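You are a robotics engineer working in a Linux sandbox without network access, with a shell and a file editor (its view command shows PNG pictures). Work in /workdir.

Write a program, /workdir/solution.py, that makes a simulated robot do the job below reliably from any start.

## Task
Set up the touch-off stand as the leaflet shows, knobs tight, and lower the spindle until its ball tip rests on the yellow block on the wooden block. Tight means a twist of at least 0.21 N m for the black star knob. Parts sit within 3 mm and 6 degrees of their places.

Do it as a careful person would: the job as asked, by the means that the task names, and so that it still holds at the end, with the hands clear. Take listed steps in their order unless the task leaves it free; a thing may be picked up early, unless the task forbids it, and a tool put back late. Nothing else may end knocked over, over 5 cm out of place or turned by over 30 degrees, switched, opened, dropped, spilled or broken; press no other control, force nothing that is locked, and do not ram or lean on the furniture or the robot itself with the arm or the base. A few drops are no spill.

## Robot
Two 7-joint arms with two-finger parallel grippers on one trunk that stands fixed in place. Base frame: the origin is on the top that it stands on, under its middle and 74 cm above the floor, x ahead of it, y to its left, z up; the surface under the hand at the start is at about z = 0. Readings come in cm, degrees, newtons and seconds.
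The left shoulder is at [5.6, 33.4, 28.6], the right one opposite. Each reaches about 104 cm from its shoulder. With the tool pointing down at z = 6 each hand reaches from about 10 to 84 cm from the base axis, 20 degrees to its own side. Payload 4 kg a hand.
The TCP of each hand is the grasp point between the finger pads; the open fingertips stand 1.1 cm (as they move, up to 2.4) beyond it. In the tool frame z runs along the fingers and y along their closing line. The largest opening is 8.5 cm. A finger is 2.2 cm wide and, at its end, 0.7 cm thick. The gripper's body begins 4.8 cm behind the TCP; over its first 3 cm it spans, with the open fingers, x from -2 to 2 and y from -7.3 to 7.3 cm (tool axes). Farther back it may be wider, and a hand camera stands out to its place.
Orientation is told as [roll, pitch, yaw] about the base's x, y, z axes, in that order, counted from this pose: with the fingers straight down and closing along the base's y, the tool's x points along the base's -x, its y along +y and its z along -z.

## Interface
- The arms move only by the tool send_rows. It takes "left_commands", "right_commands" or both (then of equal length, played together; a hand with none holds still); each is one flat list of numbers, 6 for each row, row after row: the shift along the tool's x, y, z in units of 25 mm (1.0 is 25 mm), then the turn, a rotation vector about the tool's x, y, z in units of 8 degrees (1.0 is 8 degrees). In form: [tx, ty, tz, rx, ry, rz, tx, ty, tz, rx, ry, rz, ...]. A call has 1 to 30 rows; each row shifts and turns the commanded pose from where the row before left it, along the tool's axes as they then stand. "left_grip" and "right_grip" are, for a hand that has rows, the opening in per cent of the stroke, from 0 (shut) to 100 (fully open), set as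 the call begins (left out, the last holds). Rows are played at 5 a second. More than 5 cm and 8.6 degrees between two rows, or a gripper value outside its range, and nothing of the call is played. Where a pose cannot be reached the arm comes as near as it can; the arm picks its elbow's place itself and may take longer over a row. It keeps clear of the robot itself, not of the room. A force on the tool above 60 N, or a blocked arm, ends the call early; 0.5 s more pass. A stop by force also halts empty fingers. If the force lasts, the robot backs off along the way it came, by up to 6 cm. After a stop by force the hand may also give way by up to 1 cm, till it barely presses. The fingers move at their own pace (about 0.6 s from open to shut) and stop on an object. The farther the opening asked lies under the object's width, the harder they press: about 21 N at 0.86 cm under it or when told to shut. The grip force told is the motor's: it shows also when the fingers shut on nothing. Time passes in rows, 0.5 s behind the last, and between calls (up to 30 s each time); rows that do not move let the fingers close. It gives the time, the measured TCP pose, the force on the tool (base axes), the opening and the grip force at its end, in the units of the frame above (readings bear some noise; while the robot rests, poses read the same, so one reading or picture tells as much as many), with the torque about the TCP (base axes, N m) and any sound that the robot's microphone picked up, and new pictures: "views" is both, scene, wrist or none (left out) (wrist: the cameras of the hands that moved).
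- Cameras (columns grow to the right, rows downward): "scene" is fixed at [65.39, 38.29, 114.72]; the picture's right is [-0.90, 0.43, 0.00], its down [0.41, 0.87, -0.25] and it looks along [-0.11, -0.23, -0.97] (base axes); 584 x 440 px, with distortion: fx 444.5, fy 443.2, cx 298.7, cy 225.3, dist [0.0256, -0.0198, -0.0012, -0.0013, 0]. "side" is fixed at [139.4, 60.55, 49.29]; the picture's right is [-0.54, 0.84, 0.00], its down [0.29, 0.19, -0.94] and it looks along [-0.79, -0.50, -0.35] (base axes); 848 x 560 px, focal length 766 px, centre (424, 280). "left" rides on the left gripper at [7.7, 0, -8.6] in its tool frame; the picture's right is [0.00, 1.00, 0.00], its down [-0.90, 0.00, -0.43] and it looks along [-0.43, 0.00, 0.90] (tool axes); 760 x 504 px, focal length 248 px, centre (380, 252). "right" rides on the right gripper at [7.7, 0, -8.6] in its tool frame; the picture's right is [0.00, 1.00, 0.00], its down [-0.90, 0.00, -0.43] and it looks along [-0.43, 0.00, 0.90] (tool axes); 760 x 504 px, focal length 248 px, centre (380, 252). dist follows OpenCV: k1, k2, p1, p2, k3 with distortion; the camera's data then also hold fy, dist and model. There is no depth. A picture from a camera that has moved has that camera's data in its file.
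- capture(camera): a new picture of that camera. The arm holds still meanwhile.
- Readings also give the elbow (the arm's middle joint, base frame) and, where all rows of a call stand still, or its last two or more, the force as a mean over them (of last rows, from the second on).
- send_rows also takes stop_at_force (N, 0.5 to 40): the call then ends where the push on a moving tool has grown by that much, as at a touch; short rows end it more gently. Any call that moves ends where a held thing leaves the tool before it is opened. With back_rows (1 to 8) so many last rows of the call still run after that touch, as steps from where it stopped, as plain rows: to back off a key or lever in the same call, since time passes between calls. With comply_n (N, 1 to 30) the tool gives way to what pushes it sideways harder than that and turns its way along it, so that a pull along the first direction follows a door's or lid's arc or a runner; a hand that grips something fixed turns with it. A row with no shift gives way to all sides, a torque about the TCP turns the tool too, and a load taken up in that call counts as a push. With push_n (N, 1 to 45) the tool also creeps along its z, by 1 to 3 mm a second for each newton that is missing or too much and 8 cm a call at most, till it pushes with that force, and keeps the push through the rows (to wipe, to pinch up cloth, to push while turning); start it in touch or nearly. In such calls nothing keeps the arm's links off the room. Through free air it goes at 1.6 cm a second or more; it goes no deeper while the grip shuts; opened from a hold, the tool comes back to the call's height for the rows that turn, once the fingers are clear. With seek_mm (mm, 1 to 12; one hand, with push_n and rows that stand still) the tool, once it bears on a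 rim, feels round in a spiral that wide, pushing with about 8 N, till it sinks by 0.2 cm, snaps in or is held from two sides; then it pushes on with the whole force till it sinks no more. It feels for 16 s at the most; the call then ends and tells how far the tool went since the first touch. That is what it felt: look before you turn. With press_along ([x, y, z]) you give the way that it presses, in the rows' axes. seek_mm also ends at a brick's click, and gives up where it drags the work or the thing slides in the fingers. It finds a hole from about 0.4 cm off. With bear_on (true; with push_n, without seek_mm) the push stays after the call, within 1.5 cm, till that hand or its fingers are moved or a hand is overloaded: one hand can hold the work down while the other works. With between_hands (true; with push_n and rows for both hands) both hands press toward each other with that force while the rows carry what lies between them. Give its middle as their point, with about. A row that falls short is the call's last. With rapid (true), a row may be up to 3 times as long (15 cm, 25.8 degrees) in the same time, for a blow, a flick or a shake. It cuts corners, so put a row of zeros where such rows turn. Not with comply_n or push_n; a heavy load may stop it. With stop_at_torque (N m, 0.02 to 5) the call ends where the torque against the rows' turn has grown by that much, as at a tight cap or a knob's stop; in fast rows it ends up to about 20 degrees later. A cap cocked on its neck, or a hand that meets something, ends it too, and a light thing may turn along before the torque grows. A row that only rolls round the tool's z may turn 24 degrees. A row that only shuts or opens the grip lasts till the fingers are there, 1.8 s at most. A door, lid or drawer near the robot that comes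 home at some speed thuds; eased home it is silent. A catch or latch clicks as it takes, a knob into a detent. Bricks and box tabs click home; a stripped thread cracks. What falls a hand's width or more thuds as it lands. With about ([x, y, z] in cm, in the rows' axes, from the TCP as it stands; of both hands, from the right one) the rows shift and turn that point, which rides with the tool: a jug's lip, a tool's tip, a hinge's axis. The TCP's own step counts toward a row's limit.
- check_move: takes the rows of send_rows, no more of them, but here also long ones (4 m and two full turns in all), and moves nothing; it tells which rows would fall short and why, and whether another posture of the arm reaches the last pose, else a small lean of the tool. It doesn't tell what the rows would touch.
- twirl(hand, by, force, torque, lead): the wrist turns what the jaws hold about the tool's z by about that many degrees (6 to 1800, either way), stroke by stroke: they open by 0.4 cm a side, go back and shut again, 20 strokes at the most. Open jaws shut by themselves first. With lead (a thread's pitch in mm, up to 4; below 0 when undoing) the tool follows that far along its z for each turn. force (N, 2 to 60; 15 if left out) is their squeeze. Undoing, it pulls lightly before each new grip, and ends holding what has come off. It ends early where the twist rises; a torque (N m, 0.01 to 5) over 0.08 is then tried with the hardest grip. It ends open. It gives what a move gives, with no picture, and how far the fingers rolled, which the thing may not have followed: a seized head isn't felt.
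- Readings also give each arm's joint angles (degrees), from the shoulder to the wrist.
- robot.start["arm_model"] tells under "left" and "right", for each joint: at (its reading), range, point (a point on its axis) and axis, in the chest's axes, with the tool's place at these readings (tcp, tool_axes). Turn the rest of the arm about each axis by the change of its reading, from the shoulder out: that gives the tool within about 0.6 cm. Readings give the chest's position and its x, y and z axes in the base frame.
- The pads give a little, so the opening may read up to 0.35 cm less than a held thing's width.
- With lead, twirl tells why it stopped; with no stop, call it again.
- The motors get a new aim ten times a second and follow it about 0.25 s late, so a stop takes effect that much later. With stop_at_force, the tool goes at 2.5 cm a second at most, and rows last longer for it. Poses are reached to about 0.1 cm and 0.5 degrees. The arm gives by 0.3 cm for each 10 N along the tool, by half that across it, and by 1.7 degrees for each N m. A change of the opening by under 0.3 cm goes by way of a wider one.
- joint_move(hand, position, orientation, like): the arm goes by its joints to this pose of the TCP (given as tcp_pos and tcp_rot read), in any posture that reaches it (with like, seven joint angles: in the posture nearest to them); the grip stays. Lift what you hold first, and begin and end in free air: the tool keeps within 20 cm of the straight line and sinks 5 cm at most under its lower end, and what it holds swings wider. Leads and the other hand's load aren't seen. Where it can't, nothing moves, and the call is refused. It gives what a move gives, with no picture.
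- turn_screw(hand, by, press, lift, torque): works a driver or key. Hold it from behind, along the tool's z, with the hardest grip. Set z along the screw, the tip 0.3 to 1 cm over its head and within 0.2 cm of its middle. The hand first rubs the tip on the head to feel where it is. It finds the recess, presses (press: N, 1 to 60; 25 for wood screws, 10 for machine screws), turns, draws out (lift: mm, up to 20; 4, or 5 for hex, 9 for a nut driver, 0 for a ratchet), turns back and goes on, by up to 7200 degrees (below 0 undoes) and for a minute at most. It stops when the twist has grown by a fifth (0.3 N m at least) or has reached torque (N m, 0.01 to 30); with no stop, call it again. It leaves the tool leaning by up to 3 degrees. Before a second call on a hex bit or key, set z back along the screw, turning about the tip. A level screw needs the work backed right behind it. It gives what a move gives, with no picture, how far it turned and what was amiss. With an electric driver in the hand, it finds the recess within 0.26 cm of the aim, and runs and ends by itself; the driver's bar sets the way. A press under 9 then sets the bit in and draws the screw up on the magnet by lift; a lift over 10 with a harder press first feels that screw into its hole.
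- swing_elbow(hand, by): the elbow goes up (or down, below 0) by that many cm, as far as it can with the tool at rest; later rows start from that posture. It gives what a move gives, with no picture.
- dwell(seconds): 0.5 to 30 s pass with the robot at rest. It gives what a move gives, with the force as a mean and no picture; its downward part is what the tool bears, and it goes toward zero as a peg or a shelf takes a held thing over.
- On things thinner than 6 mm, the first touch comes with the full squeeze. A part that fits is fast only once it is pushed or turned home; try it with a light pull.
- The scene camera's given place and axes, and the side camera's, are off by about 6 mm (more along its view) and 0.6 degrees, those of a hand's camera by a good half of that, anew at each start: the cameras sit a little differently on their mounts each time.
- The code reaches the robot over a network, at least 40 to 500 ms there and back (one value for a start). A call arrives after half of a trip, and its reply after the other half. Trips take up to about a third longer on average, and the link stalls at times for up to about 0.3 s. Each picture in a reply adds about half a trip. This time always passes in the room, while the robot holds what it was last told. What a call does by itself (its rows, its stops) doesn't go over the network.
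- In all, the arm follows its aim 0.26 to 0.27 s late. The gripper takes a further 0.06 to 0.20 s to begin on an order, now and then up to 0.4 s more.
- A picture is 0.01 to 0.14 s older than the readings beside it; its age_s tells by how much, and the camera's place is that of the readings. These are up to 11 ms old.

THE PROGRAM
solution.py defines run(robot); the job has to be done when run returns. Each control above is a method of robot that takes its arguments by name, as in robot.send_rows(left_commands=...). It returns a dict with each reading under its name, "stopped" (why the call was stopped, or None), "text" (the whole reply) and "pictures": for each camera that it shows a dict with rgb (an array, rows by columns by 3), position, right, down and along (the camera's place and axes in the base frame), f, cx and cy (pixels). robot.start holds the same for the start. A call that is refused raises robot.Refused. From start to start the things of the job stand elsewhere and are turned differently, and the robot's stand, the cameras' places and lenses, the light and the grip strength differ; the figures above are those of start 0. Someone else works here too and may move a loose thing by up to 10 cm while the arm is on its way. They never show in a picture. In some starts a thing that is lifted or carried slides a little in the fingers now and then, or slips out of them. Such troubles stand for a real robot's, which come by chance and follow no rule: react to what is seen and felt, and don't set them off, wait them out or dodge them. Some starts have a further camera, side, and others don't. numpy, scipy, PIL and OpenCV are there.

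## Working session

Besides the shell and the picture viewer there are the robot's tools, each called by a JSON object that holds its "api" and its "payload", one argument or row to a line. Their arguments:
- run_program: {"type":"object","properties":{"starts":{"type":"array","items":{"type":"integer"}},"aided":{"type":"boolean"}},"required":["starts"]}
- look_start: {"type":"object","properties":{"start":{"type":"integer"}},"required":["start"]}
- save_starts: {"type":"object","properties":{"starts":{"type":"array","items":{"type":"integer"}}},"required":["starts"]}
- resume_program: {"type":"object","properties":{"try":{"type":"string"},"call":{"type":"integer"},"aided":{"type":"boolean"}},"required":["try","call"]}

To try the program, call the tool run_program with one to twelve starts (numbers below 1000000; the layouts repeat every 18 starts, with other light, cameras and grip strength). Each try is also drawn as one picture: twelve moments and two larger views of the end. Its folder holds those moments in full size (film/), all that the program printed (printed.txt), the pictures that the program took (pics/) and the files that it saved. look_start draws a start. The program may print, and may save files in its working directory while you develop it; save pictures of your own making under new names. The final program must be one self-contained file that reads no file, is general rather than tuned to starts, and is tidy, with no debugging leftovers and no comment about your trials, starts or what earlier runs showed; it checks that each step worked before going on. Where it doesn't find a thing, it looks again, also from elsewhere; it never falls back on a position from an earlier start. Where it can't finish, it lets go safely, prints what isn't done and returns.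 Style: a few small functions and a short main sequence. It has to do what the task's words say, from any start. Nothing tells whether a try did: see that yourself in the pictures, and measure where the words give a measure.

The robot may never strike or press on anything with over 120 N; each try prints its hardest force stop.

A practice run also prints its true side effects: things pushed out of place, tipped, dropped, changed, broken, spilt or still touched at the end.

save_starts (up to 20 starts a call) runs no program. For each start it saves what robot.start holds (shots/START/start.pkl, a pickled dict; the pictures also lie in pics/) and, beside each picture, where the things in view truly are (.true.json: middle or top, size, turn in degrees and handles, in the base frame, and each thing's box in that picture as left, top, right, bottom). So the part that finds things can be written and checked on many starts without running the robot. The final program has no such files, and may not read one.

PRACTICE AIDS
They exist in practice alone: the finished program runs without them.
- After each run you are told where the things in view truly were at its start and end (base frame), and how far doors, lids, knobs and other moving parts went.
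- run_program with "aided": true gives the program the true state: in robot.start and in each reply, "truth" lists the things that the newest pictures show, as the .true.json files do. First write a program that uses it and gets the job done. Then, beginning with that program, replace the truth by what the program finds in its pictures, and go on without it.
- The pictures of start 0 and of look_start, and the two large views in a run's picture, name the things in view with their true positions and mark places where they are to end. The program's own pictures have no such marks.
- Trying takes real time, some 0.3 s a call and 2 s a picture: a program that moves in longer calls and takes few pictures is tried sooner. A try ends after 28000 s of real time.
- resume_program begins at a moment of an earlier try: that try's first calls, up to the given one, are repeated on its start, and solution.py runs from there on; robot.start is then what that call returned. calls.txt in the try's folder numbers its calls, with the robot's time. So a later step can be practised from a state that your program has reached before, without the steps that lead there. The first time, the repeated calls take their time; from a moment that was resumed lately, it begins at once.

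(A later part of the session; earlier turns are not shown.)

View /workdir/tmp/a.png

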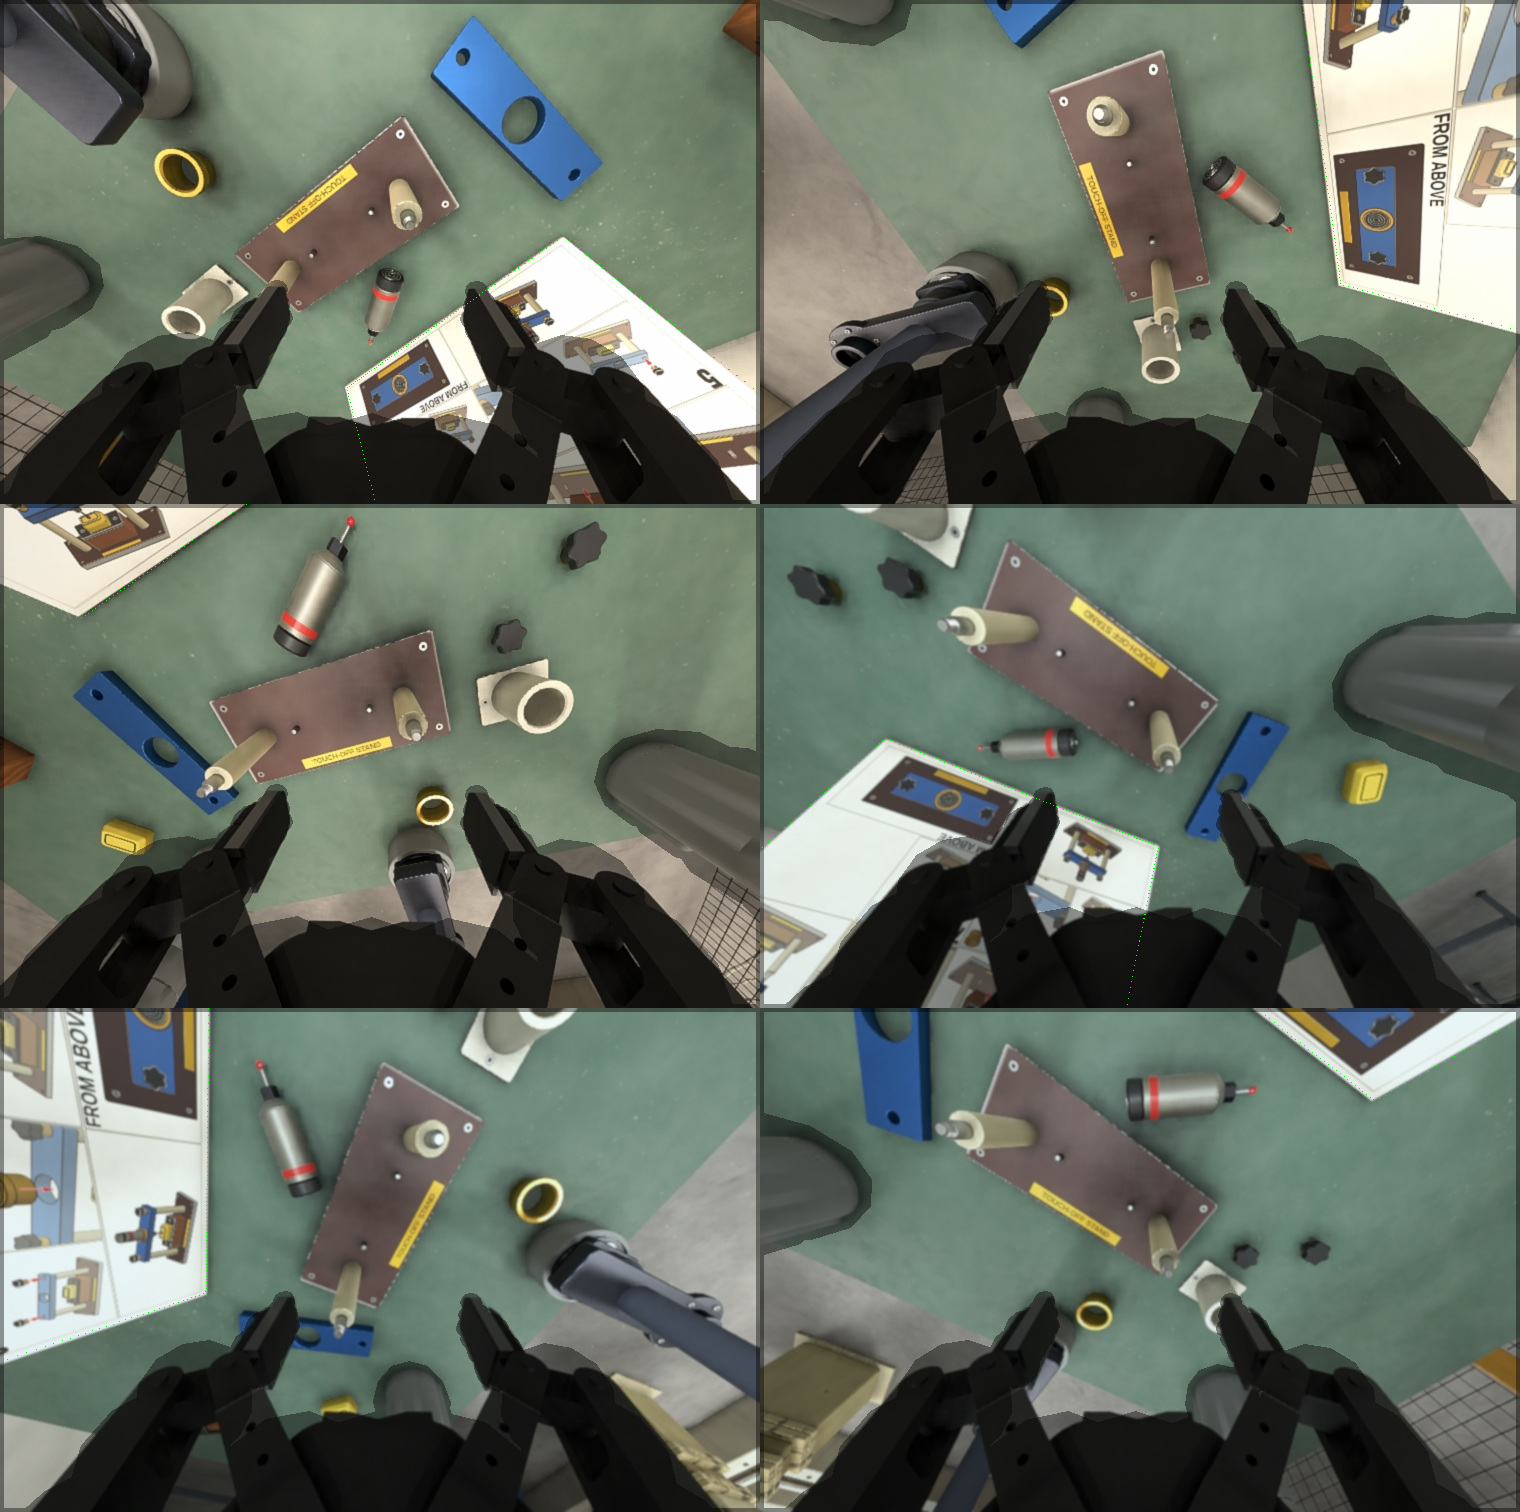

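View /workdir/tmp/b.png

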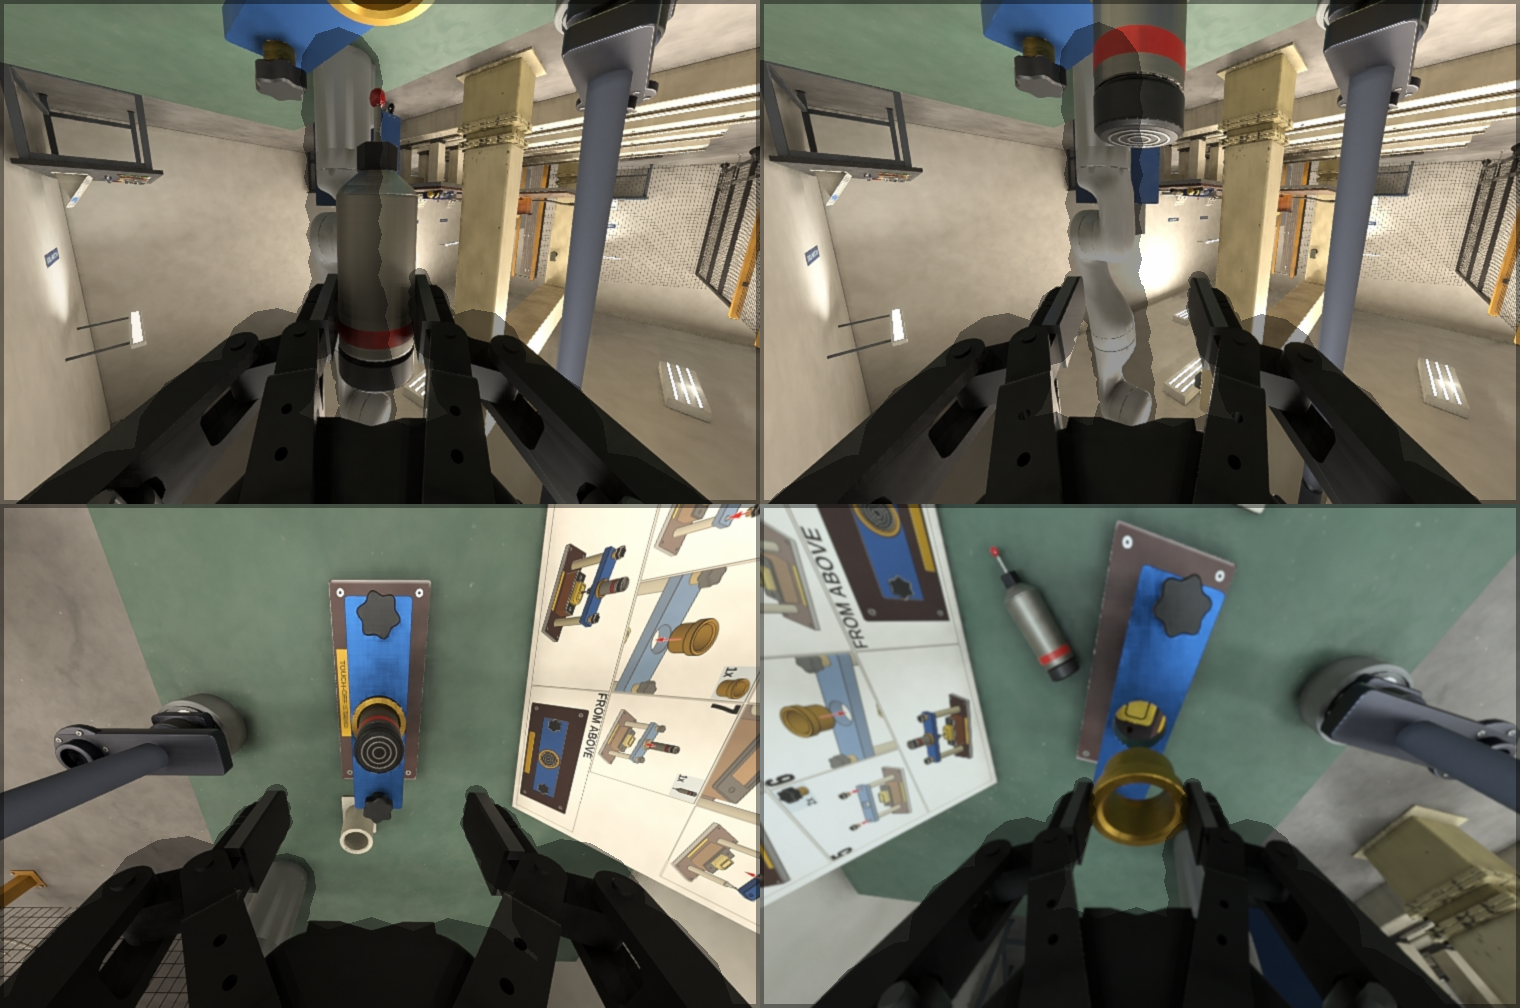

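```bash
cd /workdir; ls; wc -l src/*; cat build.sh; cat src/a_geom* src/b_models*
```

```text
__pycache__
build.sh
lib0.py
lib1.py
pics
runs
shots
solution.py
src
start0
tmp
  184 src/a_geom.py
  104 src/b_models.py
  170 src/c_view.py
  168 src/d_arm.py
  170 src/e_room.py
  156 src/f_plan.py
  117 src/g_move.py
  242 src/h_work.py
 1311 total
#!/bin/bash
# build.sh [dev]
cd /workdir
python3 - "$1" <<'P'
import glob,sys
s="\n\n\n".join(open(f).read().strip("\n") for f in sorted(glob.glob("src/[a-z]_*.py")))+"\n"
if sys.argv[1]=="dev": s+=open("tmp/tail.py").read()
open("solution.py","w").write(s); compile(s,"s","exec"); print(s.count("\n"),"lines")
P
"""Set up the touch-off stand as its leaflet shows.

Every thing has a model that is matched to the pictures by colour and then by its edges. Grips and arm postures are
chosen against these models. Lengths are in cm and angles in degrees; a pose is a 4 x 4 matrix in the base frame.
"""
import itertools
import warnings
from contextlib import contextmanager, suppress
from dataclasses import dataclass, field, replace
from operator import itemgetter

import cv2
import numpy as np
from numpy.linalg import inv, norm
from scipy.sparse.csgraph import dijkstra
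from scipy.spatial.transform import Rotation

BOTH = (-1, 1)
RANDOM = np.random.default_rng(0)


class Trouble(Exception):
    """A step did not go as planned."""


class Refusal(Trouble):
    """The robot would not make a move."""


# ---------------------------------------------------------------- poses and shapes


def shift(x=0.0, y=0.0, z=0.0):
    """Translations; the arguments may be arrays."""
    offset = np.stack(np.broadcast_arrays(x, y, z), -1)
    pose = np.tile(np.eye(4), offset.shape[:-1] + (1, 1))
    pose[..., :3, 3] = offset
    return pose


def turn(axis, angle):
    """Rotations about 'x', 'y' or 'z'; the angle may be an array."""
    angle = np.radians(angle)
    i, j = {"x": (1, 2), "y": (2, 0), "z": (0, 1)}[axis]
    pose = np.tile(np.eye(4), np.shape(angle) + (1, 1))
    pose[..., i, i] = pose[..., j, j] = np.cos(angle)
    pose[..., j, i], pose[..., i, j] = np.sin(angle), -np.sin(angle)
    return pose


def motion(step):
    """The poses of steps, each a shift and a rotation vector."""
    pose = shift(*step[..., :3].T)
    pose[..., :3, :3] = Rotation.from_rotvec(step[..., 3:], degrees=True).as_matrix()
    return pose


def step_of(pose):
    return np.concatenate([pose[..., :3, 3], Rotation.from_matrix(pose[..., :3, :3]).as_rotvec(degrees=True)], -1)


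def apply(pose, points):
    return points @ np.swapaxes(pose[..., :3, :3], -1, -2) + pose[..., None, :3, 3]


def unit(v):
    return v / np.maximum(norm(v, axis=-1, keepdims=True), 1e-9)


def tilt(z):
    """How far a unit vector with this upward part leans from straight up."""
    return np.degrees(np.arccos(np.clip(z, -1, 1)))


def grid(*ranges):
    return np.stack(np.meshgrid(*ranges, indexing="ij"), -1).reshape(-1, len(ranges)).astype(float)


def slab(colour, z0, z1, a, b=None, r=None, x=0.0, y=0.0):
    """An upright prism with half sizes a, b and corner radius r; with a alone, a cylinder."""
    return colour, (x, y, z0, z1, a, a if b is None else b, a if r is None else r)


def outline(a, b, r, spacing):
    """Evenly spaced points and outward normals round a rounded rectangle."""
    angle = np.radians(np.r_[np.arange(0.01, 360, 4.999), 360.01])
    normal = np.c_[np.cos(angle), np.sin(angle)]
    point = np.sign(normal) * [a - r, b - r] + r * normal
    run = np.r_[0, np.cumsum(norm(np.diff(point, axis=0), axis=1))]
    at = np.linspace(0, run[-1], max(8, int(run[-1] / spacing)), endpoint=False)
    point = np.c_[np.interp(at, run, point[:, 0]), np.interp(at, run, point[:, 1])]
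    return point, unit(point - np.clip(point, [r - a, r - b], [a - r, b - r]))


class Shape:
    """A solid made of prisms, painted in their order. A 'hole' is cut out; an 'any' prism has no set look."""

    def __init__(self, *slabs):
        self.colours = np.array([colour for colour, _ in slabs])
        self.prisms = np.array([sizes for _, sizes in slabs], np.float32)
        self.hollow, self.painted = self.colours == "hole", ~np.isin(self.colours, ("hole", "any"))
        x, y, z0, z1, a, b, _ = self.prisms[~self.hollow].T
        self.low, self.high = np.min([x - a, y - b, z0], 1), np.max([x + a, y + b, z1], 1)
        self.middle, self.radius = (self.low + self.high) / 2, norm(self.high - self.low) / 2
        self.spacing = 0.1 + self.radius / 60
        ends = [np.vstack([self.rim(prism, z) for z in prism[2:4]]) for prism in self.prisms]
        self.hulls = [rims[:, :3] for rims, hollow in zip(ends, self.hollow) if not hollow]
        self.points = np.vstack(self.hulls)
        self.rims = np.vstack([rims[self.visible(rims, colour)] for rims, colour in zip(ends, self.colours)])

    def visible(self, rims, colour):
        """Which rim points make an edge: those on the surface that have no prism of their colour beside them."""
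        beside = self.distances(rims[:, :3] + 0.03 * np.cross(rims[:, 3:], [0, 0, 1]))[:, self.colours == colour]
        return (abs(self.distance(rims[:, :3])) < 0.006) & (beside.min(1) > 0.002) & (colour != "any")

    def distances(self, points):
        """Signed distance of points from each prism."""
        x, y, z0, z1, a, b, r = self.prisms.T
        px, py, pz = np.moveaxis(points.astype(np.float32), -1, 0)[..., None]
        dx, dy, dz = abs(px - x) - (a - r), abs(py - y) - (b - r), np.maximum(z0 - pz, pz - z1)
        side = np.sqrt(np.maximum(dx, 0) ** 2 + np.maximum(dy, 0) ** 2) + np.minimum(np.maximum(dx, dy), 0) - r
        return np.sqrt(np.maximum(side, 0) ** 2 + np.maximum(dz, 0) ** 2) + np.minimum(np.maximum(side, dz), 0)

    def distance(self, points):
        each = self.distances(points)
        return np.maximum(each[..., ~self.hollow].min(-1), -each[..., self.hollow].min(-1, initial=1e3))

    def boxes(self, points, margin):
        """Whether points lie within a margin of the shape's box."""
        return (abs(points - self.middle) < self.high - self.middle + margin).all(-1)

    def rim(self, prism, z):
        """Points and tangents round a prism's end, or round a hole's mouth."""
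        x, y, _, _, a, b, r = prism
        z = np.clip(z, self.low[2], self.high[2])
        point, normal = outline(a, b, r, self.spacing)
        return np.c_[point + [x, y], np.full(len(point), z), -normal[:, 1], normal[:, 0], np.zeros(len(point))]

    def edges(self, eye):
        """Points and tangents of the rims and side contours that can be seen from the eye."""
        rows = [self.rims]
        for (x, y, z0, z1, a, b, r), side in itertools.product(self.prisms[self.painted], BOTH):
            corner = np.zeros(2)
            for _ in range(2):
                ray = eye[:2] - [x, y] - corner
                angle = np.arctan2(ray[1], ray[0]) + side * np.arccos(min(1, r / norm(ray)))
                normal = np.array([np.cos(angle), np.sin(angle)])
                corner = np.sign(normal) * [a - r, b - r]
            heights = np.arange(z0 + self.spacing / 2, z1, self.spacing)
            rows.append(np.reshape([(*(corner + r * normal + [x, y]), z, 0, 0, 1) for z in heights], (-1, 6)))
        rows = np.vstack(rows)
        sight = rows[:, None, :3] + unit(eye - rows[:, None, :3]) * np.geomspace(0.1, self.radius, 16)[:, None]
        return rows[self.distance(sight).min(1) > -0.012]

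    def cast(self, eyes, count):
        """Rays from each eye at and around the shape: a point on each, and its colour ('around' for a near miss)."""
        pad = 0.5 + self.radius / 12
        spread = np.arange(count)[:, None] * [0.8192, 0.6710, 0.5497] % 1
        aims = self.low - pad + spread * (self.high - self.low + 2 * pad)
        rays = unit(aims - eyes[:, None])
        points = aims - rays * (((aims - self.middle) * rays).sum(-1, keepdims=True) + self.radius)
        nearest = np.inf
        for _ in range(20):
            gap = np.clip(self.distance(points), 0, self.radius)
            points, nearest = points + rays * gap[..., None], np.minimum(nearest, gap)
        touched = (self.distances(points) < 0.06) & ~self.hollow
        colours = self.colours[len(self.colours) - 1 - touched[..., ::-1].argmax(-1)]
        hit = nearest < 0.05
        return np.where(hit[..., None], points, aims), np.where(hit, colours, np.where(nearest > 0.07, "around", "any"))

    def balls(self):
        """Balls (x, y, z, radius, margin) that fill the shape's box."""
        cells = np.ceil((self.high - self.low) / 1.8)
        size = (self.high - self.low) / cells
        centres = self.low + size * (grid(*map(np.arange, cells)) + 0.5)
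        return np.c_[centres, np.tile([norm(size) / 2.5, 0], (len(centres), 1))]

    def moved(self, pose, axes, steps):
        """The pose after steps along and about the axes of another pose, laid through the shape's middle."""
        pivot = axes.copy()
        pivot[:3, 3] = apply(pose, self.middle[None])[0]
        return pivot @ motion(steps) @ inv(pivot) @ pose


# ---------------------------------------------------------------- the things of the job

PLATE_TOP, PIN_X, POST_X, POST_TOP = 1.4, 4.7, 8.8, 11.75
STAND = Shape(
    slab("plate", 0, PLATE_TOP, 13.5, 6, 0.2),
    slab("yellow", PLATE_TOP - 0.02, PLATE_TOP + 0.003, 6.05, 0.7, 0.02, y=-4.95),
    *[slab("white", PLATE_TOP - 0.02, PLATE_TOP, 0.43, x=12.3 * i, y=4.8 * j) for i in BOTH for j in BOTH],
    *[slab("any", PLATE_TOP, PLATE_TOP + 1.3, 0.42, x=PIN_X * i) for i in BOTH],
    *[slab("cream", PLATE_TOP, POST_TOP, 1.2, x=POST_X * i) for i in BOTH],
    *[slab("steel", POST_TOP, POST_TOP + 1.2, 0.59, x=POST_X * i) for i in BOTH],
    *[slab("steel", POST_TOP, POST_TOP + 2.55, 0.35, x=POST_X * i) for i in BOTH])
HOLDER = Shape(slab("white", 0, 0.6, 4.15, 3, 0.3), slab("white", 0.6, 8, 2.65), slab("hole", 1, 10, 1.95))
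LEAFLET = Shape(slab("any", -7, -0.1, 21, 14.85, 0.02), slab("white", -0.1, 0, 21, 14.85, 0.02))
WOOD = Shape(slab("wood", 0, 3.6, 6, 2.7, 0.2), slab("steel", 3.6, 4.1, 5.98, 2.68, 0.2),
             slab("wood", 3.5, 3.6, 3.08, 2.08, 0.05), slab("hole", 3.6, 6, 3.08, 2.08, 0.05),
             *[slab("hole", -2, 6, 0.48, x=PIN_X * i) for i in BOTH])
YELLOW = Shape(slab("yellow", 0, 1.73, 3, 2, 0.6), slab("any", 1.7, 2.39, 2.6, 1.6, 0.45),
               slab("yellow", 2.38, 2.39, 2.6, 1.6, 0.45), slab("yellow", 2.39, 2.394, 2.15, 1.2, 0.5),
               slab("yellow", 2.394, 2.398, 1.92, 0.97, 0.3))
BRIDGE = Shape(slab("blue", 0, 1.6, 10.28, 2.68, 0.2), slab("hole", -2, 4, 2.2),
               *[slab("hole", -2, 4, 0.66, x=POST_X * i) for i in BOTH])
BUSHING = Shape(slab("yellow", 0, 2.2, 2.13), slab("yellow", 2.2, 3.1, 2.52), slab("hole", -2, 5, 1.88),
                slab("hole", 2.95, 5, 2.04))
KNOB = Shape(slab("yellow", 0, 1.3, 0.9), slab("black", 1.3, 2.3, 1.36),
             *[slab("black", 1.3, 2.3, 0.44, x=x, y=y) for x, y in 1.16 * turn("z", range(0, 360, 60))[:, :2, 0]])
SPINDLE = Shape(slab("red", 0.05, 0.58, 0.3), slab("any", 0.5, 2.2, 0.1), slab("black", 2.2, 3.25, 0.81),
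                slab("any", 3.25, 4.2, 1.25), slab("steel", 4.2, 11.17, 1.8), slab("red", 9.8, 10.58, 1.82),
                slab("black", 11.17, 12.72, 1.81))


POLE = [(Shape(slab("any", 0, 5, 5.6), slab("any", 5, 12, 4), slab("any", 7.3, 10.2, 8.7, 2.7, 1, x=-1.5)), shift()),
        (Shape(slab("any", 0, 80, 2.6)), shift(z=10) @ turn("y", -10.5))]
UPRIGHT, ON_END, ON_SIDE, INVERTED = turn("y", 0), turn("y", 90), turn("x", 90), turn("y", 180)


def resting(shape, *turns):
    """Poses of the shape, turned in these ways, that lie on the plane z = 0 with its middle over the origin."""
    return np.array([shift(*-apply(way, shape.middle[None])[0, :2], -apply(way, shape.points)[:, 2].min()) @ way
                     for way in turns])


@dataclass(eq=False)
class Thing:
    name: str
    shape: Shape
    colour: str  # the colour to look for
    rests: np.ndarray  # the ways it can lie; each needs no fewer turnings than the one before
    holds: list = ()  # where to grip it: a frame with y along the closing line, the width there, and a cost
    symmetry: int = 2  # so many turns about its z look alike
    seat: np.ndarray = None  # its place on the stand
    entry: float = 0  # how far over its seat it may first touch
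    fall: float = 0  # how far over its seat it is let go
    lean: float = 40  # how far from straight down the hand may lean there
    pose: np.ndarray = None  # None while it is not known where it is
    seated: bool = False
    jams: int = 0  # how often it has not come home in the present grip
    searches: int = 0  # how often the whole table was searched for it in vain
    last: np.ndarray = None  # where it was when it was lost
    missed: list = field(default_factory=list)  # places where it seemed to be and was not

    def middle(self, pose=None):
        return apply(self.pose if pose is None else pose, self.shape.middle[None])[..., 0, :]

    def covers(self, point):
        """Whether a point lies in the thing or hard by it."""
        return self.pose is not None and self.shape.boxes(apply(inv(self.pose), point[None]), 1.1)[0]

    def lose(self):
        self.last, self.pose = self.middle(), None

    def doubt(self, pose):
        """How much less a sighting counts if it is an unusual one, or one that has misled before."""
        misled = sum(norm(self.middle(pose) - spot) < 3 for spot in self.missed)
        return 0.1 * (pose[2, :3] @ self.rests[0, 2, :3] < 0.7) + 0.15 * misled

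    def alike(self):
        return turn("z", np.arange(self.symmetry) * 360 / self.symmetry)

    def nearest(self, pose, wanted):
        """Of the poses that look like this one, the nearest to the wanted one."""
        return min(pose @ self.alike(), key=lambda each: norm((each - wanted)[:3, :3]))


def parts_in_order():
    """The loose parts in the leaflet's order."""
    def knob(name, x):
        return Thing(name, KNOB, "black", resting(KNOB, UPRIGHT, *turn("y", [65, 90]) @ turn("z", 30), INVERTED),
                     [(shift(z=1.85), 3.1, 0), (shift(z=1.8) @ turn("x", 35), 3.1, 20)], 24,
                     shift(x, 0, 13.4), entry=1, fall=0.75, lean=1)

    return [
        Thing("wooden block", WOOD, "wood", resting(WOOD, UPRIGHT, ON_END, ON_SIDE, INVERTED),
              [(shift(z=2.9), 5.4, 0), (shift(1.8, 0, 2.9), 5.4, 0.3), (shift(z=2.05) @ ON_SIDE, 4.1, 4)], 2,
              shift(z=PLATE_TOP), entry=1.3),
        Thing("yellow block", YELLOW, "yellow", resting(YELLOW, UPRIGHT, ON_SIDE, ON_END, INVERTED),
              [(shift(z=1.35), 4, 0), (shift(z=1.35) @ turn("z", 90), 6, 0)], 2, shift(z=5), entry=0.5),
        Thing("bridge", BRIDGE, "blue", resting(BRIDGE, UPRIGHT),
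              [(shift(z=0.95), 5.36, 0), (shift(2, 0, 0.95), 5.36, 0.6)], 2, shift(z=11.8), entry=2.6),
        knob("first knob", -POST_X), knob("second knob", POST_X),
        Thing("bushing", BUSHING, "yellow", resting(BUSHING, UPRIGHT, turn("y", 80), INVERTED),
              [(shift(z=2.65), 5.05, 0)], 24, shift(z=11.2), entry=2.2, fall=0.7),
        Thing("spindle", SPINDLE, "red", resting(SPINDLE, ON_END),
              [(shift(z=9.2), 3.6, 0), (shift(z=10.6), 3.6, 0.4), (shift(z=6.4), 3.6, 4)], 24,
              shift(z=7.4), entry=7, lean=100)]
```

```bash
cd /workdir; cat src/c_view*
```

```text
# ---------------------------------------------------------------- seeing

# The hue, saturation and log brightness (against the table's) between which each colour lies.
COLOURS = {"table": (-175, -125, 0.115, 0.32, -3, 3), "blue": (110, 165, 0.25, 3, -3, 3),
           "yellow": (-100, -63, 0.36, 3, -3, 3), "wood": (-54, -25, 0.3, 0.9, -3, 3), "red": (-18, 8, 0.45, 3, -3, 3),
           "plate": (-22, 10, 0.11, 0.33, -3, 3), "cream": (-88, -58, 0.16, 0.29, -0.5, 3),
           "steel": (-180, 180, 0, 0.09, -3, 3), "black": (-180, 180, 0, 0.1, -4, -0.1),
           "white": (-180, 180, 0, 0.13, 0, 3)}
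GREY = np.array([0.17, 0.1, 0], np.float32)  # a neutral tone against the table's green


def camera_pose(picture):
    return np.vstack([np.transpose([picture[key] for key in ("right", "down", "along", "position")]), [0, 0, 0, 1]])


class View:
    """A picture with its camera's pose. Pixels that show the robot's balls (rows of x, y, z, radius) are left out."""

    def __init__(self, picture, pose, balls):
        self.pose = pose
        self.focal = np.array([picture["f"], picture.get("fy", picture["f"])])
        self.centre = np.array([picture["cx"], picture["cy"]]) - 0.5
        rgb = np.ascontiguousarray(picture["rgb"][..., :3], np.uint8)
        if "dist" in picture:
            lens = np.vstack([np.c_[np.diag(self.focal), self.centre], [0, 0, 1]])
            rgb = cv2.undistort(rgb, lens, np.array(picture["dist"], float))
        self.rgb = cv2.GaussianBlur(rgb.astype(np.float32), (0, 0), 0.6)
        self.clear = cv2.copyMakeBorder(np.ones_like(rgb[4:-4, 4:-4, 0]), 4, 4, 4, 4, cv2.BORDER_CONSTANT)
        ring = outline(1, 1, 1, 0.5)[0]
        for *centre, radius in balls:
            ray = unit(centre - self.pose[:3, 3])
            across = unit(np.cross(ray, self.pose[:3, 0] + 0.01))
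            self.cover(self.clear, centre + (radius * 1.1 + 0.1) * ring @ [across, np.cross(ray, across)])
        self.likeness = self.sort_colours()

    def sort_colours(self):
        """For each colour, how much each pixel is like it. The greenest large part of the table is the standard."""
        red, green, blue = np.moveaxis(np.log(self.rgb + 4), 2, 0)
        tone = np.dstack([red - green, blue - green, green])
        at = self.pixels(grid(range(6, 90, 2), range(-42, 42, 2), [0]))
        sample = tone[at][self.clear[at] > 0]
        if len(sample) < 60:
            sample = np.array([[-0.14, -0.15, 4.75]], np.float32)
        greenness = sample[:, :2].sum(1)
        tone -= np.median(sample[abs(greenness - np.quantile(greenness, 0.25, method="lower")) < 0.07], 0) + GREY
        u, v, light = np.moveaxis(tone, 2, 0)
        hue, strength = np.degrees(np.arctan2(v, u)), np.hypot(u, v)
        return {colour: np.clip(1 - abs(hue - hue.clip(h0, h1)) * strength / 3.5 - abs(light - light.clip(l0, l1)) / 0.35
                                - abs(strength - strength.clip(s0, s1)) / (0.05 + s0 / 4), 0, 1)
                for colour, (h0, h1, s0, s1, l0, l1) in COLOURS.items()}

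    def cover(self, mask, points):
        """Blank the outline of these points in a mask."""
        points = points[apply(inv(self.pose), points)[:, 2] > 1]
        if len(points) > 2:
            cv2.fillConvexPoly(mask, cv2.convexHull(self.project(points).round().astype(np.int32)), 0)

    def project(self, points, mount=np.eye(4)):
        seen = apply(inv(self.pose @ mount), points)
        at = seen[..., :2] / np.maximum(seen[..., 2:], 0.5) * self.focal + self.centre
        return np.where(seen[..., 2:] > 0.5, at, -99)

    def pixels(self, points):
        """Row and column of each point; those outside the picture fall on its blanked border."""
        at = np.clip(self.project(points) + 0.5, 0, np.array(self.clear.shape[::-1]) - 1).astype(int)
        return at[..., 1], at[..., 0]

    def match(self, shape, pose, mount, reach):
        """Edge points of the shape, the nearest strong edge within reach (cm) across each, and that direction."""
        edges = shape.edges((inv(pose) @ self.pose @ mount)[:3, 3])
        at = self.project(apply(pose, edges[:, :3]), mount)
        across = unit(self.project(apply(pose, edges[:, :3] + 0.02 * edges[:, 3:]), mount) - at)[:, ::-1] * [1, -1]
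        reach = max(1.6, reach * self.focal[0] / norm(pose[:3, 3] - self.pose[:3, 3]))
        steps = np.arange(-reach - 1, reach + 1.01, 1 / 3)
        line = (at[:, None] + across[:, None] * steps[:, None]).astype(np.float32)
        shown = cv2.remap(self.clear, line, None, cv2.INTER_NEAREST).all(1)
        colours = cv2.remap(self.rgb, line, None, cv2.INTER_CUBIC)
        slope = norm(colours[:, 4:] - colours[:, :-4], axis=2)
        before, here, after = slope[:, :-2], slope[:, 1:-1], slope[:, 2:]
        merit = here * (here > before) * (here >= after) * (here > 5) * np.exp(-(steps[3:-3] / reach) ** 2)
        offset = steps[3:-3] + (before - after) / np.minimum(6 * (before - 2 * here + after), -1e-6)
        offset = offset[np.arange(len(at)), merit.argmax(1)]
        good = shown & (merit.max(1) > 0)
        return edges[good, :3], (at + across * offset[:, None])[good], across[good], reach, shown.sum()


class Pattern:
    """Scores poses of a shape, from -1 to 1, by the colours that a view shows on and around it."""

    def __init__(self, shape, view, mask):
        self.shape, self.view, self.mask = shape, view, mask
        self.least = 0.35 if shape is LEAFLET else 0.75  # the share that has to show for a full score
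        colours, like = sorted(set(shape.colours[shape.painted])), view.likeness
        self.labels = np.array(colours + ["around"])
        ground = np.max([like[colour] for colour in ("table", "plate", "blue") if colour not in colours], 0)
        around = ground - np.max([like[colour] for colour in colours], 0)
        self.evidence = np.array([like[colour] - ground for colour in colours] + [around]) * mask

    def scores(self, poses, count=240):
        """Scores for rows of poses; each row is taken to show the side that its first pose shows."""
        points, colours = self.shape.cast((inv(poses[:, 0]) @ self.view.pose)[:, :3, 3], count)
        member = colours[..., None] == self.labels
        weight = (member / np.sqrt(member.sum(1, keepdims=True) + 8)).sum(2)
        weight = np.stack([weight * ~member[..., -1], weight * member[..., -1]], -1)
        weight /= weight.sum(1, keepdims=True) + 1e-9
        at = self.view.pixels(apply(poses, points[:, None]))
        seen, shown = self.evidence[(member.argmax(2)[:, None], *at)] @ weight, self.mask[at] @ weight
        return seen / np.maximum(shown, self.least) @ [0.6, 0.4]

    def settle(self, pose, slack, axes=np.eye(4)):
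        """The score and the best pose within about slack along and about the axes."""
        for scale in (1, 0.5, 0.25, 0.12):
            steps = np.vstack([np.zeros(6), RANDOM.normal(size=(300, 6)) * slack * scale])
            scores = self.scores(self.shape.moved(pose, axes, steps)[None], 600)[0]
            pose = self.shape.moved(pose, axes, steps[np.argsort(-scores)[:5]].mean(0))
        return scores.max(), pose

    def spots(self, colour, low, high, count):
        """The places that show most of the colour, on the level from corner low to corner high."""
        xs, ys = (np.arange(low[k], high[k], 0.5) for k in (0, 1))
        spots = grid(xs, ys, [low[2]])
        shown = np.maximum(self.evidence[(list(self.labels).index(colour), *self.view.pixels(spots))], 0)
        blur = float(np.sort(self.shape.high - self.shape.low)[1]) / 1.5
        shown = cv2.GaussianBlur(shown.reshape(len(xs), len(ys)), (0, 0), blur, borderType=cv2.BORDER_CONSTANT).ravel()
        for _ in range(count):
            if shown.max() > 0.06:
                yield spots[shown.argmax(), :2]
                shown[norm(spots - spots[shown.argmax()], axis=1) < self.shape.radius + 1] = 0

    def search(self, rests, spots, level):
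        """Scores and poses of the ways to lie on a level that suit each of the spots best."""
        rests = np.vstack([rests, turn("z", 180) @ rests[abs(rests[:, 2, 2]) < 0.99]])
        ways = (turn("z", range(0, 180, 15))[:, None] @ rests).reshape(-1, 4, 4)
        reach = self.shape.radius / 2
        offsets = np.vstack([[0, 0], grid(*[np.linspace(-reach, reach, 8)] * 2)])
        for spot in spots:
            poses = shift(*(spot + offsets).T, level) @ ways[:, None]
            scores = self.scores(poses).reshape(-1, len(rests), len(offsets))
            for k in np.flatnonzero(scores.max((0, 2)) > max(0.2, scores.max() - 0.15)):
                yaw, at = np.unravel_index(scores[:, k].argmax(), scores[:, k].shape)
                yield self.settle(poses[yaw * len(rests) + k, at], np.array([reach / 4] * 2 + [0, 0, 0, 7]))


def fit(shape, pose, views, slack, axes=np.eye(4), mount_slack=(0,) * 6, reach=0.3):
    """Fit a pose, and perhaps the camera's mount, to the edges in the views.

    slack says how far the shape may shift along and turn about the axes. Returns the pose, the change of the mount
    and the share of the edges that were met."""
    slack, x = np.r_[slack, mount_slack], np.zeros(12)
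    free = np.flatnonzero(slack)

    def placed(x):
        return shape.moved(pose, axes, x[:6] * slack[:6]), motion(x[6:] * slack[6:])

    def misses(x):
        body, mount = placed(x)
        return np.concatenate([((view.project(apply(body, points), mount) - at) * across).sum(1)
                               for view, (points, at, across, _, _) in zip(views, matches)])

    for reach in np.geomspace(reach, 0.08, 7):
        matches = [view.match(shape, *placed(x), reach) for view in views]
        width = np.concatenate([np.full(len(match[0]), match[3] / 3) for match in matches])
        for _ in range(3):
            miss = misses(x)
            rate = np.transpose([(misses(x + 1e-4 * np.eye(12)[k]) - miss) / 1e-4 for k in free])
            weight = 0.05 / (width ** 2 + miss ** 2)
            x[free] -= np.linalg.solve(rate.T * weight @ rate + np.eye(len(free)), rate.T @ (weight * miss) + x[free])
    return *placed(x), (abs(misses(x)) < 0.8).sum() / (sum(match[4] for match in matches) + 10)
```

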